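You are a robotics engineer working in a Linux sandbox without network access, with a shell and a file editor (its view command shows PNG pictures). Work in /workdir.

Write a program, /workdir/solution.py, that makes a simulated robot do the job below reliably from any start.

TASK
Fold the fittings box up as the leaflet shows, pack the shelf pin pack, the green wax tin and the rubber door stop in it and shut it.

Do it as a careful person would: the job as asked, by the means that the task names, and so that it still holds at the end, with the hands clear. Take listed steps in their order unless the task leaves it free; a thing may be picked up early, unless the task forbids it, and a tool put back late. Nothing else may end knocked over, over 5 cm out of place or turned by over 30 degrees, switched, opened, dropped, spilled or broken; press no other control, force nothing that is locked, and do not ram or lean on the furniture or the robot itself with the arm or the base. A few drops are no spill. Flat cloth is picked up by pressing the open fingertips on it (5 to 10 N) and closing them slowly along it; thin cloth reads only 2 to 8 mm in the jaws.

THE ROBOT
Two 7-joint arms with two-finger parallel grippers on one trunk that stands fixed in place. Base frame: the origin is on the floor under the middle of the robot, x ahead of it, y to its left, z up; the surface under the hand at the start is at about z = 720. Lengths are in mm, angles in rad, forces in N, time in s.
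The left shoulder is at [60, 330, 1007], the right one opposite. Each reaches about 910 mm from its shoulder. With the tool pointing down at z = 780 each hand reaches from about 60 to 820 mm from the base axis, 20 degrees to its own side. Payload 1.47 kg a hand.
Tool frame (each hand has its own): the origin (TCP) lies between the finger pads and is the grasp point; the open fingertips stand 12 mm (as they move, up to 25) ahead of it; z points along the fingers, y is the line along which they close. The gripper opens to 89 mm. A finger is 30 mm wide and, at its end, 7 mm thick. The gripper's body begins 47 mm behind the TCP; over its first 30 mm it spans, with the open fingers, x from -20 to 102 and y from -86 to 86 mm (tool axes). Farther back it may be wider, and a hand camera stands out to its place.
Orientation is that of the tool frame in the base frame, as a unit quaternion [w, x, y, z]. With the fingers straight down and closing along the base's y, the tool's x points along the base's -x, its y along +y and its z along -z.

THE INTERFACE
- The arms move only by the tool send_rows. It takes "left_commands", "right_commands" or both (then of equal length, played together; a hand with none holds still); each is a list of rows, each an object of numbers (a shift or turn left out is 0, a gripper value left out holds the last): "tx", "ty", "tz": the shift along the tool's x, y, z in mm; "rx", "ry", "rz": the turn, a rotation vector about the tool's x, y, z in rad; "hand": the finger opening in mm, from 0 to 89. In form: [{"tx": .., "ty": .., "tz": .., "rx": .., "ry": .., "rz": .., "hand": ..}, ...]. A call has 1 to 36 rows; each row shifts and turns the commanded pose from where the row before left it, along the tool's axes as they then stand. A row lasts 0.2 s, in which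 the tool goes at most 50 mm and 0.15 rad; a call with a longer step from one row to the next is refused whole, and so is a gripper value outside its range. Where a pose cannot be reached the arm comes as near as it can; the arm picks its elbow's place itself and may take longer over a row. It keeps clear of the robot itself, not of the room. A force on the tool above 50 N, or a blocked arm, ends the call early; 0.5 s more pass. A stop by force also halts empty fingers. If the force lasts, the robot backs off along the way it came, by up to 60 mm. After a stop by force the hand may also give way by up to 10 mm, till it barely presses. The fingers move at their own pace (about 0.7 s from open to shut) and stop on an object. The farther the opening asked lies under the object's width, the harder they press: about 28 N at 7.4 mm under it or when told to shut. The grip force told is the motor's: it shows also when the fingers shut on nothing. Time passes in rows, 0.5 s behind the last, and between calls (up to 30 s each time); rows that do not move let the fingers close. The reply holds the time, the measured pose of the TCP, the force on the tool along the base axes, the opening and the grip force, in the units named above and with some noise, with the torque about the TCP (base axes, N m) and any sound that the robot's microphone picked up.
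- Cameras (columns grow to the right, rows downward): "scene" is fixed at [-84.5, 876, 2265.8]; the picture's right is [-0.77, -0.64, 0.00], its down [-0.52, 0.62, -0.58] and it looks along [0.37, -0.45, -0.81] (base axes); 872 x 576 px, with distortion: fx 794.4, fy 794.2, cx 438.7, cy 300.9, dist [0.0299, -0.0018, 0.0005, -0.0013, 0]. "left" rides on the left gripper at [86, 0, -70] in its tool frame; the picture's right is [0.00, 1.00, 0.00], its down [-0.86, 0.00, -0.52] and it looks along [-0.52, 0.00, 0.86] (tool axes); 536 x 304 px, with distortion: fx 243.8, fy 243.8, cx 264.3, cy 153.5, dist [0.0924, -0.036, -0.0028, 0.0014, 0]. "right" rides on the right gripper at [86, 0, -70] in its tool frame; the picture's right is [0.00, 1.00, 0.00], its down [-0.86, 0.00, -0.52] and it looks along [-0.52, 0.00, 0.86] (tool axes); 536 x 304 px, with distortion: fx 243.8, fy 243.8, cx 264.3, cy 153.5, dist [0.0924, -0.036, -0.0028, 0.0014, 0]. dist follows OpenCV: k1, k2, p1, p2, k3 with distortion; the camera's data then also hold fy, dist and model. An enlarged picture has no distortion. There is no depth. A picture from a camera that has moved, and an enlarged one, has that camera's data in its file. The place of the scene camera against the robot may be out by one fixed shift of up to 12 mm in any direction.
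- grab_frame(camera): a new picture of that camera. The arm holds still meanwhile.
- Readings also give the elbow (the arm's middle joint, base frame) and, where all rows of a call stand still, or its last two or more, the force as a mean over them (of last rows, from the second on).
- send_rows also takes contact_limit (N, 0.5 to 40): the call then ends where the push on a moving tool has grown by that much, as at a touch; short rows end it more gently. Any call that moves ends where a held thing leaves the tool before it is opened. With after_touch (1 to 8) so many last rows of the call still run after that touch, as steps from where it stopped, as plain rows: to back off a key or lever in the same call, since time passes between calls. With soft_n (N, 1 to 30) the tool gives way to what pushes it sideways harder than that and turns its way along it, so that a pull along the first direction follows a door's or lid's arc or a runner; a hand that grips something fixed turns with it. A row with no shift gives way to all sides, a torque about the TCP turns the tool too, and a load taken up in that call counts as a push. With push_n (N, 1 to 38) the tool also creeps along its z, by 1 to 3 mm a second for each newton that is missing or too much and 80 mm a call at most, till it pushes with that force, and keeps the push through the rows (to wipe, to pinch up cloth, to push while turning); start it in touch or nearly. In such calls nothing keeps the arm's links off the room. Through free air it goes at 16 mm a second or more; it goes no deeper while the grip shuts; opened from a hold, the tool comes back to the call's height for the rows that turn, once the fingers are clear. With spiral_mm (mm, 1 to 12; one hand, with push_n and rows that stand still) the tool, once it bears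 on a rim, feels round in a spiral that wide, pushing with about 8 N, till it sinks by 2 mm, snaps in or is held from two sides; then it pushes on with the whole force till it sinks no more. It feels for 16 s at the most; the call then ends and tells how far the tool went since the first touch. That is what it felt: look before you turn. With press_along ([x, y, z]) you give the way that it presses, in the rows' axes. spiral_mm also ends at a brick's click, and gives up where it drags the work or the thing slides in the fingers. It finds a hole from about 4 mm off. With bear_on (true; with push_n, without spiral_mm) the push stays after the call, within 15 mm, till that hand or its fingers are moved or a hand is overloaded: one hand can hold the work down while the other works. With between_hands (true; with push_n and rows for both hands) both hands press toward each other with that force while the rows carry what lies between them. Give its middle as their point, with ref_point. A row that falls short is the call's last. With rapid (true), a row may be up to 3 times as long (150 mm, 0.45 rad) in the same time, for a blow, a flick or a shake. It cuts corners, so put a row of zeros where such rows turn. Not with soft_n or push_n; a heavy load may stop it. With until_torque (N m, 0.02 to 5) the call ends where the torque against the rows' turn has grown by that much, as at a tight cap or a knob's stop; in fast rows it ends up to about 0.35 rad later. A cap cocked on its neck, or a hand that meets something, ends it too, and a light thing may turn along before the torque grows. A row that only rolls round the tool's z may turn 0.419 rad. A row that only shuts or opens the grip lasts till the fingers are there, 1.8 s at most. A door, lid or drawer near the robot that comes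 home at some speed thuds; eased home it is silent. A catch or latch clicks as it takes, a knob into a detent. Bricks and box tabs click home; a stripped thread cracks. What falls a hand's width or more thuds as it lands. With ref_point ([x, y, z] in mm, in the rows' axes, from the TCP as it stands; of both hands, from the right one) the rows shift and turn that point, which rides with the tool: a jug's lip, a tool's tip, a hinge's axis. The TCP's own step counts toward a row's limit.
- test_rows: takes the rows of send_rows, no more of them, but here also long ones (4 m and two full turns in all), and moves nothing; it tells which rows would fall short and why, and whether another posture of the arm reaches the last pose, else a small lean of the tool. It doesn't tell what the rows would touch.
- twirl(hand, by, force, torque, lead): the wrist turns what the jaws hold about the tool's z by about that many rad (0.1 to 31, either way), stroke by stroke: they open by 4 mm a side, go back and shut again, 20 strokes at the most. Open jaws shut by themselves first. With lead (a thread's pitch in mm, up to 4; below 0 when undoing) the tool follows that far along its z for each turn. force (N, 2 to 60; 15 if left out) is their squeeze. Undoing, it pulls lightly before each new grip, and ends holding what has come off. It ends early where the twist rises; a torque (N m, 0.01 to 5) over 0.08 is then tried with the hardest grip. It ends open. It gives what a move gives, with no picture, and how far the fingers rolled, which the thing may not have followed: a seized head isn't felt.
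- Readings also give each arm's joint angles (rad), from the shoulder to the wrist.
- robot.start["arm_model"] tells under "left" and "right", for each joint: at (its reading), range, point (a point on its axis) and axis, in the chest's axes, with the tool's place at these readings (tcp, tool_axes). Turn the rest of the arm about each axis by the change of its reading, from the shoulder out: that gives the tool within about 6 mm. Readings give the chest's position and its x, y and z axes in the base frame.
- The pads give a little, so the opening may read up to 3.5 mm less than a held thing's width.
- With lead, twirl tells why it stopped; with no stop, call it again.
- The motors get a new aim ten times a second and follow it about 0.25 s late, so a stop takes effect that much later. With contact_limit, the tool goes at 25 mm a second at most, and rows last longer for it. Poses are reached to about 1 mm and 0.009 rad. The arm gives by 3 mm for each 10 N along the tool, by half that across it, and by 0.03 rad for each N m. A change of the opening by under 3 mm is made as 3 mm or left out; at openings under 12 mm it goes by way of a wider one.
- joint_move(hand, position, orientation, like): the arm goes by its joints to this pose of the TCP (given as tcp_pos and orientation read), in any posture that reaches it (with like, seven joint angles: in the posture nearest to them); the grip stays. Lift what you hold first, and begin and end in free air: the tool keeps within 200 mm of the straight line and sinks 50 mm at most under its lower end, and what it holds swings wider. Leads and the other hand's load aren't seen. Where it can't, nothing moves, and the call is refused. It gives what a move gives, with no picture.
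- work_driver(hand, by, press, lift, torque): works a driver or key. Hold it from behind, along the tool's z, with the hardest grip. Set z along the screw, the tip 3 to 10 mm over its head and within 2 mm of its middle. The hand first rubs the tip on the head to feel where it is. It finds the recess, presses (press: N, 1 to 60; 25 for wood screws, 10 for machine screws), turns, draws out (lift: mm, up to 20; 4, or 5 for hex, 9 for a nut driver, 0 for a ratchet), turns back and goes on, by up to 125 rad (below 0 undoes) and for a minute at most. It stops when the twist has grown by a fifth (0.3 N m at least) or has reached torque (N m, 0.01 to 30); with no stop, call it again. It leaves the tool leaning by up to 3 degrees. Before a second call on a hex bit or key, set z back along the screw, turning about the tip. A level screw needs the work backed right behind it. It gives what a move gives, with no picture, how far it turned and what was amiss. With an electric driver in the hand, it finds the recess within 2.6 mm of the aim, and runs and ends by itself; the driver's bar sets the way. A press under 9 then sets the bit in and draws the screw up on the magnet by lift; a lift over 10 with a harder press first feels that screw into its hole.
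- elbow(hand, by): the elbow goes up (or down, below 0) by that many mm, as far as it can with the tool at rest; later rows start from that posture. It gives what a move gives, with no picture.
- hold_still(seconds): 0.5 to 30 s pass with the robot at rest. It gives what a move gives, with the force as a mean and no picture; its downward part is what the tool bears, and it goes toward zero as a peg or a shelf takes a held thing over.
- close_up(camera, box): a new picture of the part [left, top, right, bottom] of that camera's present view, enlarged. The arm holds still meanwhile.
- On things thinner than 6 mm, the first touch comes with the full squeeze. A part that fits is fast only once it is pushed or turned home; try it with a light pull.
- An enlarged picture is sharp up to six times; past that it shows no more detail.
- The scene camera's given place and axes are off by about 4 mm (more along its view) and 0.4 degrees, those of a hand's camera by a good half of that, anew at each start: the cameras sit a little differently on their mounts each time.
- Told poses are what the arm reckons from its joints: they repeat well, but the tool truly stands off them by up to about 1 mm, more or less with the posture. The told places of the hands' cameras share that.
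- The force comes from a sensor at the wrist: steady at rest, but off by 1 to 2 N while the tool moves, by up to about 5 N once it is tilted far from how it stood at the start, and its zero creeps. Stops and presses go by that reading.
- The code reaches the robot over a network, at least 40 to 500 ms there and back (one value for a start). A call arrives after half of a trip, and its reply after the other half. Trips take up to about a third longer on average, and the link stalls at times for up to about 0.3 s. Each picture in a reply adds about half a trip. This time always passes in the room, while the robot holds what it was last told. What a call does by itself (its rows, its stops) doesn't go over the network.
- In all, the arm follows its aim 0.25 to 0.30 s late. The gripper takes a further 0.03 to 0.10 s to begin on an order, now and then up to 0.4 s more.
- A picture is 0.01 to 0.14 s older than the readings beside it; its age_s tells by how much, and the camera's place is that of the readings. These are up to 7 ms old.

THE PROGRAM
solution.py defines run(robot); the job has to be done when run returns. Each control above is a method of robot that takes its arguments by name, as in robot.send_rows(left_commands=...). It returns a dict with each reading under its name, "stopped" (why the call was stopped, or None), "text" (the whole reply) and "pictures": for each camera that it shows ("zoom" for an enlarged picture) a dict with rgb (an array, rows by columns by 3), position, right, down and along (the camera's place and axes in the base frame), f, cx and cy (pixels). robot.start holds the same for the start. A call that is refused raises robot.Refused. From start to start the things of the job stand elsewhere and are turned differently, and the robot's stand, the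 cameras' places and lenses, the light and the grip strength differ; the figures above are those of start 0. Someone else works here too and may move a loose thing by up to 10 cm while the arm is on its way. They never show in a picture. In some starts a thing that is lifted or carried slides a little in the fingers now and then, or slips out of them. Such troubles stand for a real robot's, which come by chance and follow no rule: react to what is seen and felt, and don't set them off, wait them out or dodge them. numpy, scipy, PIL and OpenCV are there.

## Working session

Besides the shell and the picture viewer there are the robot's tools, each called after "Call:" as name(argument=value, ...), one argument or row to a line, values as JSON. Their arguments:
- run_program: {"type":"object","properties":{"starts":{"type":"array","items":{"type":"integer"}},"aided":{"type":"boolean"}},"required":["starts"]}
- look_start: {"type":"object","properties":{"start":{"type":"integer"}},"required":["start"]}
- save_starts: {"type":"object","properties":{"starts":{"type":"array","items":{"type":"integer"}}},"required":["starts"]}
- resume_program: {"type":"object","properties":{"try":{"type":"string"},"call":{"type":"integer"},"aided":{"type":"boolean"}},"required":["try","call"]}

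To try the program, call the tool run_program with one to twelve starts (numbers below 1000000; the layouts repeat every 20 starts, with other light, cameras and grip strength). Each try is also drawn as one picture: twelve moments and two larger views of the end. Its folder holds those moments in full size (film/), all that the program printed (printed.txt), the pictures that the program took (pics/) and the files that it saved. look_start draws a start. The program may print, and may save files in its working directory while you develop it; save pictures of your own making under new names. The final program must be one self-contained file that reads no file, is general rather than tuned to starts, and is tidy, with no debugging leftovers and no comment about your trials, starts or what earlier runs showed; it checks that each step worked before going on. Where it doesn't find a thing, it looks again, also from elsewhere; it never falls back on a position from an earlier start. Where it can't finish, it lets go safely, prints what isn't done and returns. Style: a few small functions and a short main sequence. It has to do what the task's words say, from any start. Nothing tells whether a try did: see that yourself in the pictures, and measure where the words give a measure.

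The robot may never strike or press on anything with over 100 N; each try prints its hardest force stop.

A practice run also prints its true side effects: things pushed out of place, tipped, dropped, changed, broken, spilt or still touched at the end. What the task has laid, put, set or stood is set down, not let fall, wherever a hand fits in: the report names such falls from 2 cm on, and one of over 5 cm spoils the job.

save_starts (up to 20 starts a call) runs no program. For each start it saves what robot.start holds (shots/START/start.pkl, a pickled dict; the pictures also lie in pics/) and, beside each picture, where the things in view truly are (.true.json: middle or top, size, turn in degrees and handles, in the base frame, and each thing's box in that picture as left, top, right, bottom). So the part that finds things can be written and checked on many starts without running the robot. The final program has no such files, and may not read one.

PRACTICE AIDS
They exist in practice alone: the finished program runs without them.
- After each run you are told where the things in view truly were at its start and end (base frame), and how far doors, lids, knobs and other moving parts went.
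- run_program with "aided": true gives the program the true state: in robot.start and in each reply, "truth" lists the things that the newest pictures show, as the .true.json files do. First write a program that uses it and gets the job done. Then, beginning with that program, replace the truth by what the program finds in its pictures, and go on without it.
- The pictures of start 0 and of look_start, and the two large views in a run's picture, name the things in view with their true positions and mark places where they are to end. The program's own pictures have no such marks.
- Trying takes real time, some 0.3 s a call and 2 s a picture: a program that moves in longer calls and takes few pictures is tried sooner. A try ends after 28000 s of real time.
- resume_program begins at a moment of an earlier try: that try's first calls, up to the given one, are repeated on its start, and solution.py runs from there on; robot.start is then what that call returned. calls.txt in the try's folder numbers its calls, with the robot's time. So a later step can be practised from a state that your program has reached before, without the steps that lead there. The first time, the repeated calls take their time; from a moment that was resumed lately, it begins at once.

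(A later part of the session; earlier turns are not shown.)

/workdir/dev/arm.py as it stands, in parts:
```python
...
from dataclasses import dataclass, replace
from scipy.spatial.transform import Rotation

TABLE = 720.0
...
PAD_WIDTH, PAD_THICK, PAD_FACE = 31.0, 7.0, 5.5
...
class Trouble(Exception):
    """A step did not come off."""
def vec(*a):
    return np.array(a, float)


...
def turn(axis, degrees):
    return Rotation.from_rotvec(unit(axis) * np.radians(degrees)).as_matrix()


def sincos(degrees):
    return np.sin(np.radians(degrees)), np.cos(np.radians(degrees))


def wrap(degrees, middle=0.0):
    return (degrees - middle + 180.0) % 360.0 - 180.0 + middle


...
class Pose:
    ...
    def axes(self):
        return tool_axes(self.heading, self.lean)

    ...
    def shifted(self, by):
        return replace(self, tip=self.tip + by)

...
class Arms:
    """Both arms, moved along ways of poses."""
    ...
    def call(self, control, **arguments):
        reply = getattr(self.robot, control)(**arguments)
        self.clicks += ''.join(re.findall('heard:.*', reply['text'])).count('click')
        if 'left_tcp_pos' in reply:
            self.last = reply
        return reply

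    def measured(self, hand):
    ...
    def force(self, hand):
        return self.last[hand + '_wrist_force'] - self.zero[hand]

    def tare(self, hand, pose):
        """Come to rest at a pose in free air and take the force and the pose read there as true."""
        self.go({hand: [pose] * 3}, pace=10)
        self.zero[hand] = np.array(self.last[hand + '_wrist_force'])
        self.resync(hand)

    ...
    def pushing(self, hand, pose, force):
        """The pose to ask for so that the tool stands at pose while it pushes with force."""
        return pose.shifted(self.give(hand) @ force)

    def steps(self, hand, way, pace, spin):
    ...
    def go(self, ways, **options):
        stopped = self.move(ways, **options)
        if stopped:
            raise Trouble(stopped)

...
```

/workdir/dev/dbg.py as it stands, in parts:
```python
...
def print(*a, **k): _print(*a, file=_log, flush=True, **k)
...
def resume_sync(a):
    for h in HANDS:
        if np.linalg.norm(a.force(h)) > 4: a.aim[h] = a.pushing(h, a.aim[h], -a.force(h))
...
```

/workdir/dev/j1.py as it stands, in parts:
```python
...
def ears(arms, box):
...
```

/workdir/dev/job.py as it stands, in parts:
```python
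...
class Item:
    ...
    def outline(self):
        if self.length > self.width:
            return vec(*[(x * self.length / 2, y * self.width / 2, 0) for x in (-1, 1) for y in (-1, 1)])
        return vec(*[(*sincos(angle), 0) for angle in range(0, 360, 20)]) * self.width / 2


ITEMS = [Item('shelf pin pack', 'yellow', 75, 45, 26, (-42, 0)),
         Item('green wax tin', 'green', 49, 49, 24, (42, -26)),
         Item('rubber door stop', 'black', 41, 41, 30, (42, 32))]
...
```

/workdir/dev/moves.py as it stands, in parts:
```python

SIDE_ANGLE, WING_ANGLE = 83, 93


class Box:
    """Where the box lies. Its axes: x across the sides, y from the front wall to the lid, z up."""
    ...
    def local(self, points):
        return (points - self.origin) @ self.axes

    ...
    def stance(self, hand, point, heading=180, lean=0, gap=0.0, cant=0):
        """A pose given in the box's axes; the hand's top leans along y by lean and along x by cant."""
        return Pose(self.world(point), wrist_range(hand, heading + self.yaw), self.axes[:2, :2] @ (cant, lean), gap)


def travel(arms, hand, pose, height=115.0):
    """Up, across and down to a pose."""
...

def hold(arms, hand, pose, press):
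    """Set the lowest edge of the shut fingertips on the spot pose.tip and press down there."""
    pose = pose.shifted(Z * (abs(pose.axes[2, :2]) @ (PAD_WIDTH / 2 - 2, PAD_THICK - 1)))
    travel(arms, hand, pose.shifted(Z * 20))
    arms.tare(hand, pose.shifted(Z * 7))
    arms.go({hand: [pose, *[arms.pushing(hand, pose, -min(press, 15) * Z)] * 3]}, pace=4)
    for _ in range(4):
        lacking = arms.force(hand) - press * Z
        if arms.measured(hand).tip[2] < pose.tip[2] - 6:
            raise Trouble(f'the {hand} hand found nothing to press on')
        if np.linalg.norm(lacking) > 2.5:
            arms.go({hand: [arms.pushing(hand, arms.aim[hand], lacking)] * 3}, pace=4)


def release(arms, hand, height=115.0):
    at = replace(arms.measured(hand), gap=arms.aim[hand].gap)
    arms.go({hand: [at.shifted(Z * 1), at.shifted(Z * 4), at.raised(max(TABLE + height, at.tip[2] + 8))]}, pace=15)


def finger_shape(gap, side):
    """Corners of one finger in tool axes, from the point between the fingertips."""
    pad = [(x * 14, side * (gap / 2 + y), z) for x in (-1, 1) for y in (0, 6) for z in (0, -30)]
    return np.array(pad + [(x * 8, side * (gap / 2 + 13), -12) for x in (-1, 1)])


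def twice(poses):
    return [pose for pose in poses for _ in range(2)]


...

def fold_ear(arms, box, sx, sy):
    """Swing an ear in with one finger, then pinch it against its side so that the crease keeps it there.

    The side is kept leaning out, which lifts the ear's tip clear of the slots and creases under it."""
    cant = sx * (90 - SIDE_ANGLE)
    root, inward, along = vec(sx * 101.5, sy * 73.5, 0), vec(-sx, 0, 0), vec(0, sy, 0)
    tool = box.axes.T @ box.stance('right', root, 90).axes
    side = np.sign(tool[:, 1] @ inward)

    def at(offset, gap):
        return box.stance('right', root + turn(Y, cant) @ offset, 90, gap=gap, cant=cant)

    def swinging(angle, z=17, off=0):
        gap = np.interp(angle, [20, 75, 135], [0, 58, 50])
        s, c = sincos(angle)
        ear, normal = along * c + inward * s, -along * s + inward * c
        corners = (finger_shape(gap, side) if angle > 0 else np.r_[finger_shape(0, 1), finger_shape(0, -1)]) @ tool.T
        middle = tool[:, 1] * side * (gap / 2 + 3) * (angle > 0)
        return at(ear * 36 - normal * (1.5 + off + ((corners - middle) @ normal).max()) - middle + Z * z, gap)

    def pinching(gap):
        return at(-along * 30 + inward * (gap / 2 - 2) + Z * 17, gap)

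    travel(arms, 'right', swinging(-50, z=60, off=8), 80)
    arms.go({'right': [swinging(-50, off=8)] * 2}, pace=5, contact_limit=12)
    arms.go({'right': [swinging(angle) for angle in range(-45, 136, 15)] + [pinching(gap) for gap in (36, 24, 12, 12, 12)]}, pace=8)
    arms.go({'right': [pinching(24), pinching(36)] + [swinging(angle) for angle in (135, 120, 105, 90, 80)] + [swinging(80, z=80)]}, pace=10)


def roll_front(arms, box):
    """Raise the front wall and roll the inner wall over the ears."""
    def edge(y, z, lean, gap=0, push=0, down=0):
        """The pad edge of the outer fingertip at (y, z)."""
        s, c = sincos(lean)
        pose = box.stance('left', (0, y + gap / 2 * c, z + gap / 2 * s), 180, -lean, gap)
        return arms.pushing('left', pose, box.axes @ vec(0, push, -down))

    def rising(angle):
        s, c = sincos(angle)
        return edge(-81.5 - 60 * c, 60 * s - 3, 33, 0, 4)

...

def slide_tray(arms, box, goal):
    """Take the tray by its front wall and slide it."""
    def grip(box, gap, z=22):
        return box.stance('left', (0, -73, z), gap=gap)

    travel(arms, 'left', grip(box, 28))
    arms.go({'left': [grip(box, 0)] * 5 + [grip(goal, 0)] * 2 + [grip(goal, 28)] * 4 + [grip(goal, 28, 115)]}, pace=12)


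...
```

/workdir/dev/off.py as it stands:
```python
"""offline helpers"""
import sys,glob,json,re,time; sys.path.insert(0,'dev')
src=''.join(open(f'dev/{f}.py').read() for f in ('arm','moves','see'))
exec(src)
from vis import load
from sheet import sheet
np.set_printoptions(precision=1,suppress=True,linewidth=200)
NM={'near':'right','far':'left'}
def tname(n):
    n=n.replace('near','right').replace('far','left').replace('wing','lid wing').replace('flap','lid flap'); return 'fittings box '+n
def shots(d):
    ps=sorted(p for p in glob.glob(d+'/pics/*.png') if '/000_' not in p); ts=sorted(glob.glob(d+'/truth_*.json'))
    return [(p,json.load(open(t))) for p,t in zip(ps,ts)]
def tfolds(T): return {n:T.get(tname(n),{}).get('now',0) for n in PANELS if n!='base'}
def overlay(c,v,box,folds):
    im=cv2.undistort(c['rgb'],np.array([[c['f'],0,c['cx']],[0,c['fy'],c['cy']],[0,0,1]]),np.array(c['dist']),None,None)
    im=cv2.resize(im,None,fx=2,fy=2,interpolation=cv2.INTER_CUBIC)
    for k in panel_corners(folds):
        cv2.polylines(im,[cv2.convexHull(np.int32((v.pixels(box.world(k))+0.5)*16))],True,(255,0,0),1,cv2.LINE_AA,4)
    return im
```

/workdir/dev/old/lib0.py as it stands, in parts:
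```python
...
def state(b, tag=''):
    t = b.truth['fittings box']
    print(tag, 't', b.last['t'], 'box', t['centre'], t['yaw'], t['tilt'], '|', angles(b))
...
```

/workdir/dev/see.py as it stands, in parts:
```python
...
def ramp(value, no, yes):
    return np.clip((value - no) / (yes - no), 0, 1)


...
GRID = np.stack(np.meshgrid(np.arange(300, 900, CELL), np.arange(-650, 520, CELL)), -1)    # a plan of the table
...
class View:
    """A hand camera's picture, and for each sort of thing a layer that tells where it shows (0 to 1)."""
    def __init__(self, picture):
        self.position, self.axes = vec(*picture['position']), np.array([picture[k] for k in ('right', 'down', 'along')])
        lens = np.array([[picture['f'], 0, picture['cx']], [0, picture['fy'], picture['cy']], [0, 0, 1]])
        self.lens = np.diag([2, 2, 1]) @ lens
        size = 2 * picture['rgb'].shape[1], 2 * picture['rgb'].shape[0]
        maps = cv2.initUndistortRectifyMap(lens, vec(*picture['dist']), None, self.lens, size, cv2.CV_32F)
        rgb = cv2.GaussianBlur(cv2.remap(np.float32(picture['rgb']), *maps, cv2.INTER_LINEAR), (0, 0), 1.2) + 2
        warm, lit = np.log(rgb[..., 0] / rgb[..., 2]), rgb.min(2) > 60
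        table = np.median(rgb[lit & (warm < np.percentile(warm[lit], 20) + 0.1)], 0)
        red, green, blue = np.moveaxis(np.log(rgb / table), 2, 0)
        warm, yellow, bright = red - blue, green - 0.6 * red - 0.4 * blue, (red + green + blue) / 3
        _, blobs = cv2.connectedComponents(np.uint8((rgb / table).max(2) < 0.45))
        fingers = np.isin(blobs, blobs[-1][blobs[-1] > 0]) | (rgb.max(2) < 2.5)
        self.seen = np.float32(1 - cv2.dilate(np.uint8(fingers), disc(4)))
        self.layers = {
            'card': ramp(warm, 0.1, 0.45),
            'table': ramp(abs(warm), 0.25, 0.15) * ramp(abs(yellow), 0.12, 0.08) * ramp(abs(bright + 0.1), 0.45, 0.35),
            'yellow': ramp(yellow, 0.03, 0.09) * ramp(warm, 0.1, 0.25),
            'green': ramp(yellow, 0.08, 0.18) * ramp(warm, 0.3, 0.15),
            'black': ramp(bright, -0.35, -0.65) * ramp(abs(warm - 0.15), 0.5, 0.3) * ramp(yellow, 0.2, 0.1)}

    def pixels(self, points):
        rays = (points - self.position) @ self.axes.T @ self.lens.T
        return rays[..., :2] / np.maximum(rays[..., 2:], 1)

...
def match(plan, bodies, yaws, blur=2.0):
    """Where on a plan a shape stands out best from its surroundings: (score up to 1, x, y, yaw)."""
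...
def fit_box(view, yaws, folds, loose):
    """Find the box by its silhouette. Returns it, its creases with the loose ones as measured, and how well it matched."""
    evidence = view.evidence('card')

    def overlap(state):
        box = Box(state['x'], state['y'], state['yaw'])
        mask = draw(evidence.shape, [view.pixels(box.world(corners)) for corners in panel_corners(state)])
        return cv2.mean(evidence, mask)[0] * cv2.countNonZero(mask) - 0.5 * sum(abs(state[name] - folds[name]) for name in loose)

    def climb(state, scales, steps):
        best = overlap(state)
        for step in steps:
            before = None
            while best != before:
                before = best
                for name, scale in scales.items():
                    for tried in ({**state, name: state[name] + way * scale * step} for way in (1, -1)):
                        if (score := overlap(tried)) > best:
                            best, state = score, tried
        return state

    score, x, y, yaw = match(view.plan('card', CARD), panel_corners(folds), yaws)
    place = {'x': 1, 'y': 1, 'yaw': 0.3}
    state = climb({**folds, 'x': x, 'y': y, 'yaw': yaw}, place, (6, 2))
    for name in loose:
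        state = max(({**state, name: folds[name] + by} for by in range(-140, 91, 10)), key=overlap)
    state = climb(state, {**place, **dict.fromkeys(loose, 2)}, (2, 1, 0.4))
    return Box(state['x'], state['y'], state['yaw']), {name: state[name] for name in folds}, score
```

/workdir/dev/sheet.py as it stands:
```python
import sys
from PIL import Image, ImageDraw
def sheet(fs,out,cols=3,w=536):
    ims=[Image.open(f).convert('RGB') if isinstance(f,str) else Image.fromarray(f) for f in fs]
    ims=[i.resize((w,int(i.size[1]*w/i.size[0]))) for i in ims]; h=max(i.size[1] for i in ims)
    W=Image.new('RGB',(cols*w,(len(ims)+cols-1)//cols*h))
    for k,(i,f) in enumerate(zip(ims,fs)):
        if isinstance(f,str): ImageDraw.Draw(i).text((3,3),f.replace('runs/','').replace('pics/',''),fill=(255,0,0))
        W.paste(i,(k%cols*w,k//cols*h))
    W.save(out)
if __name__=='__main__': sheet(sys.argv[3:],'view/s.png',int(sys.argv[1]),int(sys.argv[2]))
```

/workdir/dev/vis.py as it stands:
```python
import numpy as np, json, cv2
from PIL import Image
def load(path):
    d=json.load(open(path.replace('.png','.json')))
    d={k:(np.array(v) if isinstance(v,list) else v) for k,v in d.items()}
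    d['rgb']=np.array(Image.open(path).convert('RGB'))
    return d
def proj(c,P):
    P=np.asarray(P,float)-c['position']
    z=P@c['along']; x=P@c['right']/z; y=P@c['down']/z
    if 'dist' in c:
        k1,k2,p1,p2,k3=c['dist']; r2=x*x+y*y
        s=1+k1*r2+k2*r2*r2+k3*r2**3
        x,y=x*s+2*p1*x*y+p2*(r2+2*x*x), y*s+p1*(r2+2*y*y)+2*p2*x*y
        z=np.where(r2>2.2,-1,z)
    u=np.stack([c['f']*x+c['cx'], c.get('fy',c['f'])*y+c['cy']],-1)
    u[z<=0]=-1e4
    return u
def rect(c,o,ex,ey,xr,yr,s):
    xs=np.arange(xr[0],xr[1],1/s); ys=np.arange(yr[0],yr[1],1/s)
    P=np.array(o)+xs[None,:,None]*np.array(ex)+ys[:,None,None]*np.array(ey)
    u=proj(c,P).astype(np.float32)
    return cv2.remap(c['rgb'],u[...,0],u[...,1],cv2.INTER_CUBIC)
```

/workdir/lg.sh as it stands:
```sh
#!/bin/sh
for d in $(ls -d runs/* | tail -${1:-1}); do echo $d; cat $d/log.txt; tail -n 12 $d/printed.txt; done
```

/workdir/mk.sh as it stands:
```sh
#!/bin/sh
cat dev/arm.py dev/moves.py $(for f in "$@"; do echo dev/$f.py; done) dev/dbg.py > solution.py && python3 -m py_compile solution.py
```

```bash
cd /workdir && for s in 8 12; do awk -v a=$([ $s = 8 ] && echo 112 || echo 174) -v b=$([ $s = 8 ] && echo 199 || echo 214) '{n=substr($1,2)+0; if (n>a && n<=b) print}' runs/061_start$s/log.txt | grep -v "travel:\|stand_by\|hold:" | cut -c1-190; done
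```

```text
[122] fold_ear:400<fold_ears:874 L(4,-151,3.7) F(-1,-1,30) R(148,-75,11.7) F(0,-0,0)   
[123] fold_ear:401<fold_ears:874 L(3,-152,3.7) F(-1,7,27) R(103,-51,17.7) F(-2,-0,1) w12.8  Rfront_ear=172 Rside=82 box=(553,-168,722,184,0) 
[124] fold_ear:402<fold_ears:874 L(3,-152,3.7) F(-1,7,27) R(113,-104,79.3) F(0,-0,-0) w56.8  Lback_ear=-43 Rfront_ear=90 
[127] fold_ear:400<fold_ears:874 L(3,-152,3.7) F(-1,6,27) R(155,69,11.2) F(0,-0,0)   
[128] fold_ear:401<fold_ears:874 L(3,-152,3.7) F(-1,6,27) R(105,36,18.1) F(-4,-1,0) w13.6  Rback_ear=172 Rside=75 
[129] fold_ear:402<fold_ears:874 L(3,-152,3.7) F(-1,6,27) R(120,88,79.4) F(0,-0,-0) w57.6  Rback_ear=91 Rside=77 
[130] release:282<fold_ears:875 L(3,-150,114.7) F(0,-0,-0)   
[136] look:686 grab_frame  
[145] fold_ear:400<fold_ears:874 L(1,-152,3.7) F(-0,-1,30) R(-146,-80,10.7) F(0,-1,0)   
[146] fold_ear:401<fold_ears:874 L(1,-152,3.7) F(-0,-1,29) R(-99,-45,16.7) F(1,0,0) w11.5  front_wall=-1 Lfront_ear=169 Lside=84 
[147] fold_ear:402<fold_ears:874 L(1,-152,3.7) F(-1,-0,29) R(-109,-96,79.1) F(0,-0,-0) w56.8  Lfront_ear=90 
[150] fold_ear:400<fold_ears:874 L(1,-152,3.7) F(-0,-1,29) R(-147,78,11.6) F(-0,-0,0)   
[151] fold_ear:401<fold_ears:874 L(1,-152,3.7) F(-1,-1,30) R(-100,44,17.1) F(1,-1,-0) w12.0  Lback_ear=171 
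[152] fold_ear:402<fold_ears:874 L(1,-152,3.7) F(-1,-1,30) R(-111,96,79.2) F(0,-0,0) w57.3  Lback_ear=90 Lside=82 
[153] release:282<fold_ears:875 L(1,-152,114.9) F(-0,0,-0)   
[159] look:686 grab_frame  
[168] fold_flat_panel:331<fold_front:880 L(-1,-184,5.8) F(0,-0,-0) R(-0,46,3.1) F(0,0,29)   
[169] fold_flat_panel:333<fold_front:880 L(1,-184,0.5) F(1,-1,5) R(-0,46,3.1) F(-0,0,29)   
[170] fold_flat_panel:338<fold_front:880 L(1,-178,0.4) F(-0,-4,3) R(-0,46,3.1) F(-0,0,29)   
[171] fold_flat_panel:339<fold_front:880 L(1,-177,0.5) F(-1,-13,2) R(-0,46,3.1) F(-0,6,30)   
[172] fold_flat_panel:345<fold_front:880 L(0,-176,0.5) F(1,-15,3) R(-0,46,3.1) F(-0,7,30)   
[173] fold_flat_panel:348<fold_front:880 L(0,-163,31.8) F(1,-14,7) R(-0,46,3.1) F(-0,7,30)  inner_wall=22 wall_top=21 
[174] fold_flat_panel:349<fold_front:880 L(1,-141,40.2) F(0,-4,3) R(-0,46,3.1) F(0,2,29)  inner_wall=64 wall_top=19 
[175] fold_flat_panel:357<fold_front:880 L(1,-187,16.0) F(-0,0,-0) R(-0,46,3.1) F(0,1,30)  inner_wall=29 wall_top=7 
[176] roll_front:433<fold_front:881 L(1,-183,6.6) F(0,0,0) R(-0,46,3.1) F(0,0,29)   
[177] roll_front:434<fold_front:881 L(2,-80,58.7) F(-0,-2,0) R(1,46,3.1) F(-0,1,29)  front_wall=83 inner_wall=36 wall_top=11 
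[178] roll_front:435<fold_front:881 L(2,-73,62.1) F(-0,-2,3) R(1,46,3.1) F(-0,1,29)  front_wall=90 
[179] roll_front:436<fold_front:881 L(2,-70,50.5) F(-1,3,30) R(1,46,3.2) F(-1,1,28)  front_wall=84 inner_wall=45 Lfront_ear=89 Lside=85 Rfront_ear=89 Rside=85 wall_top=62 
[180] roll_front:437<fold_front:881 L(1,-95,66.1) F(-0,0,0) w85.1 R(1,46,3.1) F(0,2,30)  front_wall=49 inner_wall=32 wall_top=31 
[181] roll_front:438<fold_front:881 L(1,-48,52.4) F(0,-5,-1) w86.4 R(1,46,3.1) F(-0,1,29)  front_wall=84 
[182] roll_front:439<fold_front:881 L(1,-61,27.3) F(1,-5,6) w34.4 R(1,46,3.3) F(-1,1,29)  front_wall=91 inner_wall=66 Lfront_ear=94 Lside=86 Rfront_ear=94 Rside=86 wall_top=59 
[183] roll_front:441<fold_front:881 L(1,-75,24.1) F(2,-1,0) w11.5 R(0,46,3.3) F(-1,1,29)  inner_wall=114 Lfront_ear=90 Lside=88 Rfront_ear=90 Rside=88 wall_top=66 
[184] roll_front:442<fold_front:881 L(1,-74,23.8) F(5,-4,24) w9.1 R(0,46,3.4) F(-1,1,28)  inner_wall=119 wall_top=61 
[185] roll_front:443<fold_front:881 L(1,-74,101.3) F(-0,-0,0) w29.6 R(0,47,3.3) F(-0,1,29)  front_wall=52 inner_wall=67 Lfront_ear=88 Rfront_ear=88 wall_top=38 
[193] release:282<press_tabs_home:448 L(1,-71,115.3) F(-1,-0,-1) R(0,47,3.3) F(-0,1,29)  inner_wall=67 Lfront_ear=90 Rfront_ear=90 wall_top=38 
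[194] release:282<fold_front:883 R(0,47,115.5) F(0,0,-0)   
[199] look:686 grab_frame  
[183] fold_flat_panel:331<fold_front:880 L(-0,-191,6.1) F(-0,-0,-0) R(-0,38,3.3) F(1,1,30)   
[184] fold_flat_panel:333<fold_front:880 L(0,-191,0.0) F(2,-1,4) R(-0,38,3.3) F(1,1,30)   
[185] fold_flat_panel:338<fold_front:880 L(0,-183,0.2) F(1,-2,5) R(-0,38,3.3) F(1,0,30)   
[186] fold_flat_panel:339<fold_front:880 L(3,-177,0.3) F(-1,-4,-0) R(-0,38,3.3) F(2,7,32)   
[187] fold_flat_panel:345<fold_front:880 L(2,-176,0.3) F(4,-15,5) R(-0,38,3.3) F(1,7,31)   
[188] fold_flat_panel:348<fold_front:880 L(2,-164,32.5) F(2,-13,6) R(-0,37,3.3) F(2,8,31)  inner_wall=22 wall_top=23 
[189] fold_flat_panel:349<fold_front:880 L(2,-138,45.2) F(4,-5,11) R(-0,37,3.3) F(1,1,30)  inner_wall=66 wall_top=18 
[190] fold_flat_panel:357<fold_front:880 L(1,-189,14.6) F(0,0,-0) R(-0,37,3.3) F(1,1,30)  inner_wall=27 wall_top=6 
[191] roll_front:433<fold_front:881 L(0,-183,6.0) F(0,-0,-0) R(-0,37,3.3) F(1,1,30)   
[192] roll_front:434<fold_front:881 L(1,-81,57.0) F(0,-2,1) R(-0,37,3.3) F(1,1,30)  front_wall=84 inner_wall=37 wall_top=12 
[193] roll_front:435<fold_front:881 L(1,-73,60.3) F(1,-2,3) R(-0,37,3.3) F(1,1,30)  front_wall=91 Rfront_ear=91 
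[194] roll_front:436<fold_front:881 L(1,-70,49.7) F(-1,3,31) R(-0,37,3.3) F(-0,0,29)  front_wall=84 inner_wall=44 Lfront_ear=89 Lside=86 Rfront_ear=89 Rside=86 wall_top=69 
[195] roll_front:437<fold_front:881 L(0,-95,65.2) F(0,-0,-0) w85.2 R(-0,37,3.3) F(1,1,30)  front_wall=50 inner_wall=32 wall_top=35 
[196] roll_front:438<fold_front:881 L(1,-48,51.5) F(1,-6,-0) w86.5 R(-0,37,3.3) F(1,1,30)  front_wall=85 
[197] roll_front:439<fold_front:881 L(-0,-61,25.4) F(0,-5,4) w34.4 R(-1,37,3.2) F(1,1,30)  front_wall=91 inner_wall=60 Lfront_ear=94 Lside=87 Rfront_ear=94 Rside=87 wall_top=68 
[198] roll_front:441<fold_front:881 L(0,-74,22.9) F(4,-3,-0) w11.5 R(-0,37,3.2) F(0,1,30)  inner_wall=112 Lfront_ear=90 Lside=89 Rfront_ear=90 Rside=89 wall_top=68 
[199] roll_front:442<fold_front:881 L(1,-73,22.3) F(6,-4,21) w9.3 R(-1,37,3.3) F(-1,1,29)  inner_wall=112 wall_top=68 
[200] roll_front:443<fold_front:881 L(2,-73,100.1) F(0,0,-0) w30.4 R(-1,37,3.2) F(-0,1,30)  front_wall=52 inner_wall=64 Lfront_ear=89 Rfront_ear=89 wall_top=46 
[208] release:282<press_tabs_home:448 L(1,-71,115.3) F(0,-0,-0) R(-1,37,3.2) F(-0,1,30)  front_wall=52 inner_wall=64 Lfront_ear=91 Rfront_ear=89 wall_top=45 
[209] release:282<fold_front:883 R(-1,38,115.0) F(0,0,-0)   
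[214] look:686 grab_frame  
```

```bash
cd /workdir && python3 dev/sheet.py 3 536 $(ls runs/061_start8/pics/*left.png | sed -n '2p;3p;4p;7p;9p') $(ls runs/061_start12/pics/*left.png | sed -n '2p;5p;6p;8p')
```

```text
(no output)
```

View /workdir/view/s.png

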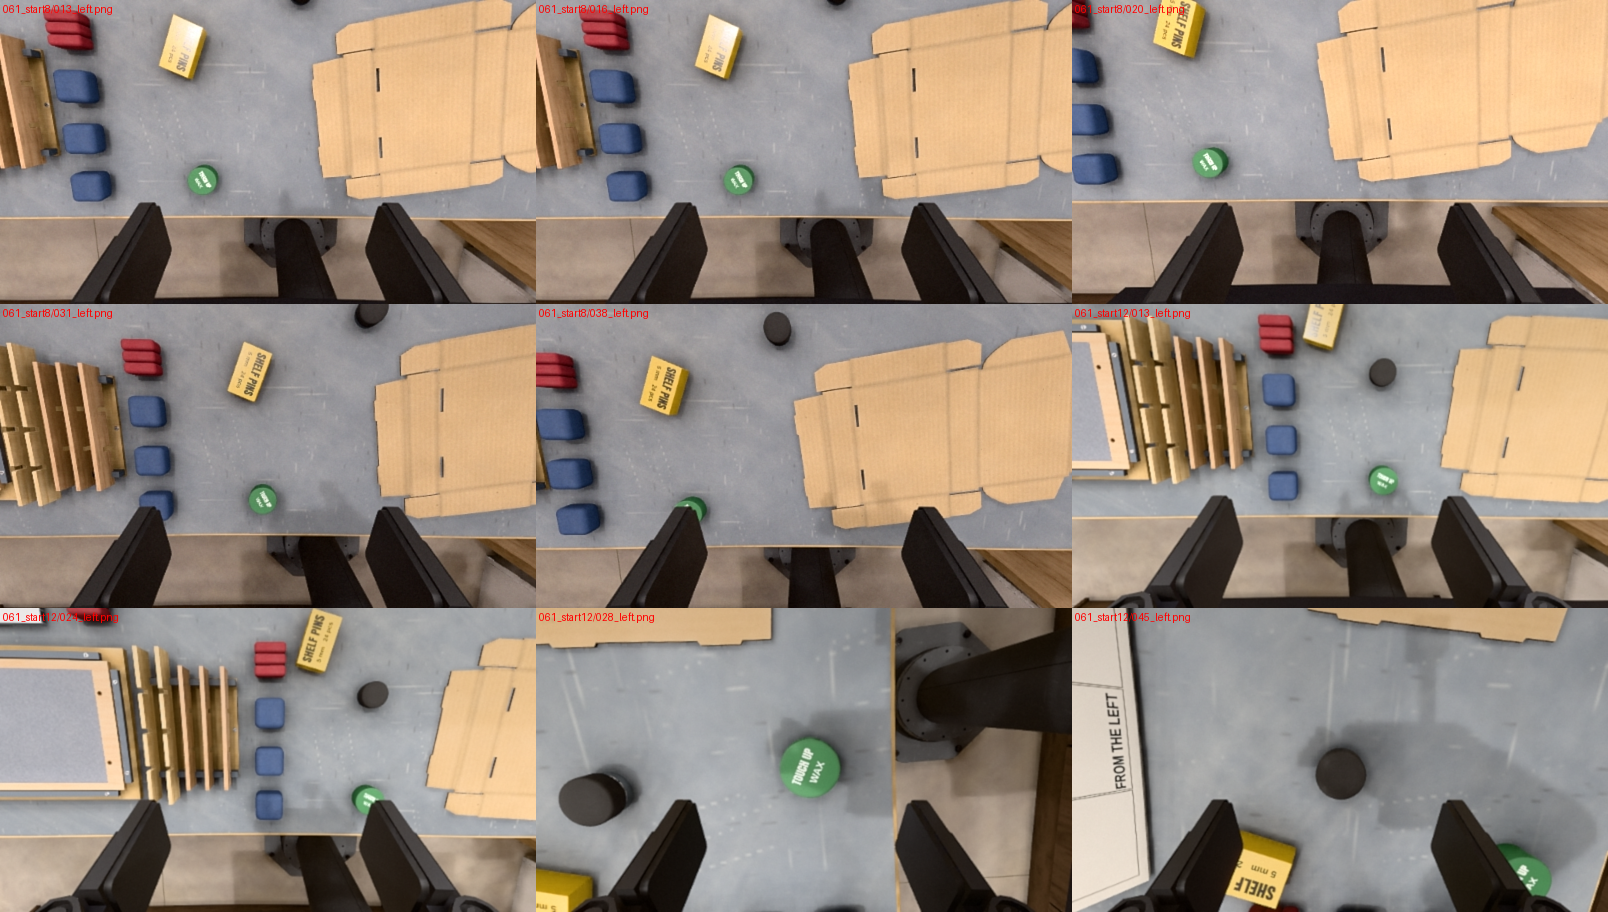

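```bash
cd /workdir && for d in runs/05[5-9]* runs/061*; do echo -n "$d: "; grep -h "fold_flat_panel.*side=" $d/log.txt | grep -o "[LR]side=[0-9]*" | tr '\n' ' '; echo; done; grep -n "ear" dev/old/e1[0-9].py | head -5; grep -h "heard\|wall_top" runs/05[5-7]*/log.txt | cut -c1-170 | head -50
```

```text
runs/055_start1: 
runs/056_start1: 
runs/057_start1: 
runs/057_start3: 
runs/057_start4: 
runs/058_start16: Rside=40 Rside=157 Rside=161 Rside=96 Lside=42 Lside=148 Lside=160 Lside=161 Lside=89 Rside=57 Rside=71 
runs/059_start16: Rside=39 Rside=159 Rside=161 Rside=96 Lside=41 Lside=148 Lside=160 Lside=161 Lside=85 
runs/059_start8: Rside=39 Rside=158 Rside=161 Rside=93 Lside=42 Lside=148 Lside=159 Lside=161 Lside=94 
runs/061_start12: Rside=38 Rside=156 Rside=160 Rside=95 Lside=41 Lside=147 Lside=159 Lside=161 Lside=90 
runs/061_start8: Rside=38 Rside=158 Rside=161 Rside=95 Lside=41 Lside=147 Lside=158 Lside=161 Lside=87 
dev/old/e10.py:19:    fold_ear(a, 'right', box, -1, -1, 90)
dev/old/e10.py:20:    fold_ear(a, 'right', box, -1, 1, 90)
dev/old/e10.py:21:    fold_ear(a, 'right', box, 1, 1, 90)
dev/old/e10.py:22:    fold_ear(a, 'right', box, 1, -1, 90)
dev/old/e14.py:14:        bear(a, h, -38 * Z); rep(a, box, 'bear', [h])
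start L [-39.3 -69.3  48.6] F [ 0.2 -0.8 27.7] w 0.0 g 21.1 R [  1.3 233.6  55.2] F [0. 0. 0.] w 0.0 g 22.6  [3] t 584.6 box [517.0, -20.0, 721.0] -180.0 0 | back_wall=33
```

```bash
cd /workdir && ls runs/060_start8/film; sed -n 118,126p runs/061_start8/calls.txt; cat > dev/e.py <<'EOF'


def run(robot):
    arms = Arms(robot)
    resume_sync(arms)
    box = Box(545.4, -164.4, 182)
    sx, sy = 1, -1
    cant = sx * (90 - SIDE_ANGLE)
    root, inward, along = vec(sx * 101.5, sy * 73.5, 0), vec(-sx, 0, 0), vec(0, sy, 0)
    tool = box.axes.T @ box.stance('right', root, 90).axes
    side = np.sign(tool[:, 1] @ inward)

    def at(offset, gap):
        return box.stance('right', root + turn(Y, cant) @ offset, 90, gap=gap, cant=cant)

    def swinging(angle, z=17, off=0):
        gap = np.interp(angle, [20, 75, 135], [0, 58, 50])
        s, c = sincos(angle)
        ear, normal = along * c + inward * s, -along * s + inward * c
        corners = (finger_shape(gap, side) if angle > 0 else np.r_[finger_shape(0, 1), finger_shape(0, -1)]) @ tool.T
        middle = tool[:, 1] * side * (gap / 2 + 3) * (angle > 0)
        return at(ear * 36 - normal * (1.5 + off + ((corners - middle) @ normal).max()) - middle + Z * z, gap)

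    arms.aim['right'] = swinging(-50, off=8)
    way = [swinging(angle) for angle in range(-45, 136, 15)]
    for p in arms.steps('right', way, 8, 0.125): print(box.local(p.tip), round(p.gap))
    arms.go({'right': way[:10]}, pace=8)
    arms.call('grab_frame', camera='right')
    arms.go({'right': way[10:]}, pace=8)
EOF
./mk.sh e
```

```text
00_0s.png
01_17s.png
02_35s.png
03_52s.png
04_70s.png
05_91s.png
06_103s.png
07_122s.png
08_146s.png
09_178s.png
10_198s.png
11_221s.png
118 226.7 s send_rows
119 227.9 s send_rows
120 230.8 s joint_move
121 232.2 s send_rows
122 234.8 s send_rows
123 241.2 s send_rows
124 245.5 s send_rows
125 247.9 s joint_move
126 249.5 s send_rows
```

Call:
resume_program(
  try="061_start8",
  call=122,
  aided=true,
)

```text
start 8: the program ran to its end; ended at 241 s after 3 calls; force stops 0; side effects: fb box inner is still touched; fb box right front ear is still touched; picture: runs/062_start8/film.png
truly, at the start (base frame, mm): fittings box middle [563.0, -130.0, 722.0], turned -172.0 degrees; shelf pin pack middle [653.0, 256.0, 733.0], turned 158.0 degrees; fittings box inside top [564.0, -132.0, 723.0], turned -172.0 degrees; green wax tin middle [443.0, 236.0, 732.0], turned -152.0 degrees; rubber door stop middle [737.0, 77.0, 735.0], turned -144.0 degrees; fittings box right side middle [441.0, -148.0, 722.0], turned to -0.0 degrees (shut 90.0, open 0.0); fittings box right back ear middle [455.0, -245.0, 722.0], turned to 0.0 degrees (shut 90.0, open 0.0); fittings box right front ear middle [426.0, -47.0, 722.0], turned to -0.0 degrees (shut 90.0, open 0.0); fittings box back wall middle [578.0, -228.0, 722.0], turned to -0.1 degrees (shut 90.0, open 0.0); fittings box front wall middle [549.0, -32.0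, 722.0], turned to -0.0 degrees (shut 90.0, open 0.0); fittings box wall top middle [546.0, -6.0, 722.0], turned to 0.0 degrees (shut 90.0, open 0.0); fittings box right lid wing middle [479.0, -341.0, 721.0], turned to 0.0 degrees (shut 90.0, open 0.0); fittings box inner wall middle [542.0, 19.0, 722.0], turned to 0.0 degrees (shut 90.0, open 0.0); fittings box lid middle [591.0, -321.0, 721.0], turned to 0.1 degrees (shut 90.0, open 0.0); fittings box left side middle [686.0, -112.0, 722.0], turned to -0.0 degrees (shut 90.0, open 0.0); watch cushion middle [433.0, 420.0, 737.0], turned -90.0 degrees
truly, at the end (base frame, mm): fittings box middle [547.0, -164.0, 722.0], turned -179.0 degrees; shelf pin pack middle [653.0, 256.0, 733.0], turned 158.0 degrees; fittings box inside top [547.0, -166.0, 723.0], turned -179.0 degrees; green wax tin middle [443.0, 236.0, 732.0], turned -152.0 degrees; rubber door stop middle [737.0, 77.0, 735.0], turned -144.0 degrees; fittings box right front ear middle [462.0, -116.0, 744.0], turned to 142.1 degrees (shut 90.0, open 0.0); fittings box inner wall middle [543.0, -14.0, 721.0], turned to 0.2 degrees (shut 90.0, open 0.0); fittings box wall top middle [544.0, -39.0, 721.0], turned to 0.1 degrees (shut 90.0, open 0.0); fittings box right side middle [446.0, -167.0, 744.0], turned to 90.6 degrees (shut 90.0, open 0.0); fittings box front wall middle [544.0, -65.0, 722.0], turned to -0.3 degrees (shut 90.0, open 0.0); fittings box left front ear middle [668.0, -67.0, 742.0], turned to -43.0 degrees (shut 90.0, open 0.0); fittings box back wall middle [549.0, -263.0, 722.0], turned to 0.1 degrees (shut 90.0, open 0.0); fittings box left side middle [651.0, -162.0, 744.0], turned to 83.0 degrees (shut 90.0, open 0.0); fittings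 box left back ear middle [671.0, -253.0, 742.0], turned to -43.8 degrees (shut 90.0, open 0.0); fittings box lid middle [552.0, -357.0, 722.0], turned to -0.0 degrees (shut 90.0, open 0.0); fittings box left lid wing middle [666.0, -357.0, 722.0], turned to 0.0 degrees (shut 90.0, open 0.0)
truly, parts that move: fittings box right side turns from 90 (shut) to 0 (open) degrees: -0 at the start, -0 to 161.1 on the way, 90.6 at the end; fittings box right back ear turns from 90 (shut) to 0 (open) degrees: 0 at the start, -78.9 to 0 on the way, -44.3 at the end; fittings box right front ear turns from 90 (shut) to 0 (open) degrees: -0 at the start, -78.9 to 142.1 on the way, 142.1 at the end; fittings box back wall turns from 90 (shut) to 0 (open) degrees: -0.1 at the start, -0.1 to 0.1 on the way, 0.1 at the end; fittings box front wall turns from 90 (shut) to 0 (open) degrees: -0 at the start, -0.3 to 0.1 on the way, -0.3 at the end; fittings box wall top turns from 90 (shut) to 0 (open) degrees: 0 at the start, 0 to 0.1 on the way, 0.1 at the end; fittings box right lid wing turns from 90 (shut) to 0 (open) degrees: 0 at the start, 0 to 0.1 on the way, 0 at the end; fittings box inner wall turns from 90 (shut) to 0 (open) degrees: 0 at the start, 0 to 0.2 on the way, 0.2 at the end
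```

```bash
cd /workdir && ./lg.sh | cut -c1-200; ls runs/062_start8/film
```

```text
runs/062_start8
[143.3 -82.8  12. ] 0
[140.3 -87.4  12.4] 0
[138.1 -91.8  12.6] 0
[135.8 -96.3  12.9] 0
[ 132.1 -100.2   13.4] 0
[ 128.3 -104.1   13.8] 0
[ 123.1 -106.8   14.5] 0
[ 118.  -109.5   15.1] 0
[ 114.  -110.6   15.6] 0
[ 110.  -111.7   16.1] 0
[ 106.1 -111.8   16.6] 11
[ 104.4 -109.    16.8] 26
[ 104.  -104.6   16.8] 42
[104.9 -98.1  16.7] 58
[101.7 -93.5  17.1] 57
[ 98.6 -89.   17.5] 56
[ 96.7 -84.2  17.7] 55
[ 94.8 -79.4  18. ] 54
[ 94.3 -74.   18. ] 53
[ 93.9 -68.6  18.1] 52
[ 95.3 -63.1  17.9] 51
[ 96.6 -57.6  17.7] 50
[1]  L(4,-151,3.6) F(-1,0,30) R(101,-88,17.6) F(2,-2,-0) w56.8  Lback_ear=-44 Lfront_ear=-43 Lside=83 Rback_ear=-44 Rfront_ear=91 Rside=92 box=(547,-164,722,181,0) pack=(653,256,733,158,0) tin=(443,23
[2]  grab_frame Rfront_ear=92 
[3]  L(4,-151,3.6) F(-0,-0,31) R(98,-55,18.2) F(-0,-0,0) w50.9  Rfront_ear=142 Rside=91 
00_0s.png
01_17s.png
02_35s.png
03_54s.png
04_73s.png
05_90s.png
06_100s.png
07_120s.png
08_149s.png
09_175s.png
10_210s.png
11_241s.png
```

```bash
cd /workdir && python3 - <<'EOF'
s=open('dev/moves.py').read()
def sub(a,b,n=1):
    global s
    assert a in s, a
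    s=s.replace(a,b,n)
# hold / press
a=s.index('def hold('); b=s.index('def release(')
s=s[:a]+'''def press(arms, hand, force, floor):
    """Bring the push of a hand that bears on something to this force, going no lower than floor."""
    for _ in range(4):
        lacking = arms.force(hand) - force * Z
        if arms.measured(hand).tip[2] < floor:
            raise Trouble(f'the {hand} hand found nothing to press on')
        if np.linalg.norm(lacking) > 2.5:
            arms.go({hand: [arms.pushing(hand, arms.aim[hand], lacking)] * 3}, pace=4)


def hold(arms, hand, pose, force):
    """Set the lowest edge of the shut fingertips on the spot pose.tip and press down there."""
    pose = pose.shifted(Z * (abs(pose.axes[2, :2]) @ (PAD_WIDTH / 2 - 2, PAD_THICK - 1)))
    travel(arms, hand, pose.shifted(Z * 20))
    arms.tare(hand, pose.shifted(Z * 7))
    arms.go({hand: [pose, *[arms.pushing(hand, pose, -min(force, 15) * Z)] * 3]}, pace=4)
    press(arms, hand, force, pose.tip[2] - 6)


'''+s[b:]
a=s.index('def fold_ear'); b=s.index('def slide_tray')
s=s[:a]+'''def fold_ear(arms, box, sx, sy):
    """Swing an ear in with one finger, then pinch it against its side so that the crease keeps it there.

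    The finger leans out and rises as it goes, which lifts the ear's tip clear of the slot under it."""
    root, inward, along = vec(sx * 101.5, sy * 73.5, 0), vec(-sx, 0, 0), vec(0, sy, 0)
    tool = box.axes.T @ box.stance('right', root, 90).axes
    side = np.sign(tool[:, 1] @ inward)

    def at(offset, gap, cant):
        return box.stance('right', root + turn(Y, sx * cant) @ offset, 90, gap=gap, cant=sx * cant)

    def swinging(angle, up=0, off=0):
        gap = np.interp(angle, [15, 60], [0, 50])
        radius = np.interp(angle, [-15, 15, 45, 90], [36, 45, 39, 29])
        z = np.interp(angle, [45, 105], [17, 24]) + up
        s, c = sincos(angle)
        ear, normal = along * c + inward * s, -along * s + inward * c
        corners = (finger_shape(gap, side) if angle > 0 else np.r_[finger_shape(0, 1), finger_shape(0, -1)]) @ tool.T
        middle = tool[:, 1] * side * (gap / 2 + 3) * (angle > 0)
        return at(ear * radius - normal * (1.5 + off + ((corners - middle) @ normal).max()) - middle + Z * z, gap, 7)

    def pinching(gap):
        return at(-along * 28 + inward * (gap / 2 - 2) + Z * 22, gap, 3)

    travel(arms, 'right', swinging(-50, up=45, off=8), 80)
    arms.go({'right': [swinging(-50, off=8)] * 2}, pace=5, contact_limit=12)
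    arms.go({'right': [swinging(angle) for angle in (-45, -30, -15, 0, 15, 30, 45, 60, 60, 60, 75, 90, 105, 120, 135)]
             + [pinching(gap) for gap in (36, 24, 12, 12, 12)]}, pace=8)
    arms.go({'right': [pinching(24), pinching(36)] + [swinging(angle) for angle in (135, 120, 105, 90, 80)] + [swinging(80, up=55)]}, pace=10)


def outer_tip(arms, box, y, z, lean, gap=0, push=0, down=0):
    """The left hand at the front wall, with the pad edge of its outer fingertip at (y, z)."""
    s, c = sincos(lean)
    pose = box.stance('left', (-25, y + gap / 2 * c, z + gap / 2 * s), 180, -lean, gap)
    return arms.pushing('left', pose, box.axes @ vec(0, push, -down))


def raise_front(arms, box):
    """Lift the front wall from under the inner wall, and press its narrow top flat on the ears."""
    edge = partial(outer_tip, arms, box)

    def rising(angle):
        s, c = sincos(angle)
        return edge(-81.5 - 60 * c, 60 * s - 3, 33, 0, 4)

    arms.go({'left': [edge(-183, 6, 33)]}, pace=15)
    arms.go({'left': [edge(-155, 6, 33)] + [rising(angle) for angle in range(12, 91, 13)]}, pace=5)
    arms.go({'left': twice([edge(-74, 60, 20, 0, 3), edge(-74, 59, 0, 0, 3)])}, pace=3, spin=0.06)
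    arms.go({'left': twice(edge(-74, z, 0, 0, 1, down) for z, down in ((53, 12), (50, 20), (48, 28), (48, 34), (48, 34)))}, pace=3)
    arms.go({'left': [edge(-74, 53, 0), edge(-76, 62, 0), edge(-90, 80, 0), edge(-125, 80, 25, 85)]}, pace=8)


def roll_front(arms, box):
    """Back the front wall with one finger and roll the inner wall over the ears with the other, until both are pinched."""
    edge = partial(outer_tip, arms, box)

    def backing(angle):
        s, c = sincos(angle)
        return edge(-76.5 - 20 * c - 1.5 * s, 1.5 + 20 * s - 1.5 * c, 45, 85, 6)

    def rolling(bend):
        (sh, ch), (s, c) = sincos(bend / 2), sincos(bend)
        y, z = 1.5 + 6.8 * sh + 32 * s - 1.5 * c, 46.5 + 6.8 * ch + 32 * c + 1.5 * s
        low = np.interp(bend, [90, 120, 150, 180], [20, 19, 16, 14.5])
        return edge(-78, low, np.degrees(np.arctan2(z - low, y)), np.hypot(z - low, y), 7, np.interp(bend, [70, 90, 180], [0, 4, 0]))

    def closing(y, z, lean, up=0):
        """The pad edge of the inner fingertip at (y, z), the outer pad on the front wall."""
        s, c = sincos(lean)
        gap = max(0, (y + 78) * c + (z - (48 if lean < 0 else z)) * s)
        return edge(y - gap * c, z - gap * s, lean, gap, 2, -up)

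    arms.go({'left': [edge(-125, 35, 45, 85)]}, pace=8)
    arms.go({'left': twice([edge(-108, 17, 45, 85)] + [backing(angle) for angle in (55, 75, 90)])}, pace=4, spin=0.06)
    arms.go({'left': twice(rolling(bend) for bend in (70, 90, 105, 120, 135))}, pace=4, spin=0.06)
    ends = [closing(-51, 20, 5), closing(-55, 18, -6), closing(-60, 18, -8, 3), closing(-65, 18, -8, 6), closing(-70, 18, -8, 6)]
    arms.go({'left': twice(twice(ends)) + [replace(ends[-1], gap=0)] * 5 + [edge(-73, 19, 0)] * 2}, pace=4, spin=0.06)


def press_tabs_home(arms, box):
    """The right hand presses on the wall's top as the left lets go of it."""
    release(arms, 'right')
    hold(arms, 'right', box.stance('right', (72, -73, 51), 90, cant=20), 30)
    opened = box.stance('left', (-25, -73, 19), gap=30)
    arms.go({'left': [opened] * 4})
    press(arms, 'right', 36, TABLE + 42)
    arms.go({'left': [opened.shifted(Z * 90)]}, pace=10)
    release(arms, 'right')


'''+s[b:]
sub("SIDE_ANGLE, WING_ANGLE = 83, 93\n","")
open('dev/moves.py','w').write(s)
s=open('dev/arm.py').read()
sub("from scipy","from functools import partial\nfrom scipy")
open('dev/arm.py','w').write(s)

s=open('dev/see.py').read()
sub("box = Box(state['x'], state['y'], state['yaw'])\n","box = Box(state['x'], state['y'], state['yaw'], state['z'])\n")
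sub("place = {'x': 1, 'y': 1, 'yaw': 0.3}","place = {'x': 1, 'y': 1, 'yaw': 0.3, 'z': 2}")
sub("'y': y, 'yaw': yaw}, place","'y': y, 'yaw': yaw, 'z': TABLE}, place")
sub("""            'yellow': ramp(yellow, 0.03, 0.09) * ramp(warm, 0.1, 0.25),""","""            'yellow': np.maximum(ramp(yellow, 0.03, 0.09) * ramp(warm, 0.1, 0.25) * ramp(bright, -0.6, -0.3), glare / 2),""")
sub("        self.layers = {","        glare = ramp(bright, 0.2, 0.3) * ramp(warm, 0.5, 0.4)\n        self.layers = {")
open('dev/see.py','w').write(s)
EOF
cat > dev/t2.py <<'EOF'
from off import *
exec(open('dev/job.py').read())
for d in sys.argv[1:]:
  for p,T in shots(d):
    if 'left' not in p: continue
    c=load(p); v=View(c); o=[]
    for item in ITEMS:
        t=T[item.name]; u=v.pixels(vec(*t['centre'])); vis=20<u[0]<1050 and 20<u[1]<590
        plan = v.plan(item.colour, item.height * 0.6) * np.float32(np.linalg.norm(GRID - (570,130), axis=2) < 260)
        s,x,y,yaw=match(plan, [item.outline()], range(0, 180, 3) if item.length > item.width else [0])
        e=vec(x,y)-t['centre'][:2]
        o.append(f"{item.colour} {s:.2f} "+(f"({e[0]:.0f},{e[1]:.0f})"+(f" {wrap(2*(yaw-t['yaw']))/2:.0f}" if item.colour=='yellow' else '') if np.linalg.norm(e)<25 else 'WRONG' if vis else 'out'))
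    print(p[5:],' | '.join(o))
EOF
python3 dev/t2.py runs/061_start8 runs/061_start12
```

```text
061_start8/pics/013_left.png yellow 0.52 (3,4) -2 | green 0.84 (-1,0) | black 0.25 out
061_start8/pics/016_left.png yellow 0.50 (1,4) -2 | green 0.84 (-1,0) | black 0.25 out
061_start8/pics/020_left.png yellow 0.66 (3,8) -2 | green 0.80 (-1,2) | black 0.26 out
061_start8/pics/023_left.png yellow 0.51 (1,4) -2 | green 0.84 (-1,0) | black 0.22 out
061_start8/pics/027_left.png yellow 0.67 (3,8) -2 | green 0.82 (-1,2) | black 0.27 out
061_start8/pics/031_left.png yellow 0.75 (3,-2) -2 | green 0.85 (-1,-2) | black 0.27 (-3,-3)
061_start8/pics/034_left.png yellow 0.25 (3,0) -2 | green 0.84 (-1,-2) | black 0.27 out
061_start8/pics/038_left.png yellow 0.84 (3,8) -2 | green 0.52 (5,-4) | black 0.82 (1,-3)
061_start12/pics/013_left.png yellow 0.20 WRONG | green 0.84 (4,0) | black 0.87 (4,0)
061_start12/pics/017_left.png yellow 0.20 WRONG | green 0.83 (4,0) | black 0.87 (4,0)
061_start12/pics/020_left.png yellow 0.26 out | green 0.84 (4,2) | black 0.86 (4,0)
061_start12/pics/024_left.png yellow 0.74 (7,-1) -2 | green 0.67 (8,4) | black 0.88 (4,2)
061_start12/pics/028_left.png yellow 0.32 WRONG | green 0.79 (0,-2) | black 0.71 (8,-2)
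061_start12/pics/041_left.png yellow 0.21 WRONG | green 0.85 (3,1) | black 0.87 (4,0)
061_start12/pics/045_left.png yellow 0.41 (3,3) -2 | green 0.36 (-9,-5) | black 0.88 (-2,-6)
061_start12/pics/058_left.png yellow 0.21 WRONG | green 0.83 (3,1) | black 0.86 (3,1)
```

```bash
cd /workdir && cat > dev/t3.py <<'EOF'
from off import *
ims=[]
for p in sys.argv[1:]:
    c=load(p); v=View(c)
    ims.append(c['rgb'])
    ims.append(np.uint8(np.dstack([v.layers['yellow'],v.layers['green'],v.layers['black']])*v.seen[...,None]*200+(1-v.seen[...,None])*90))
    ims.append(np.uint8(np.dstack([v.layers['card'],v.layers['table']*0.6,v.layers['table']])*v.seen[...,None]*200+(1-v.seen[...,None])*90))
sheet(ims,'view/s.png',3,480)
EOF
python3 dev/t3.py runs/061_start8/pics/034_left.png runs/061_start12/pics/013_left.png runs/061_start12/pics/045_left.png
```

```text
(no output)
```

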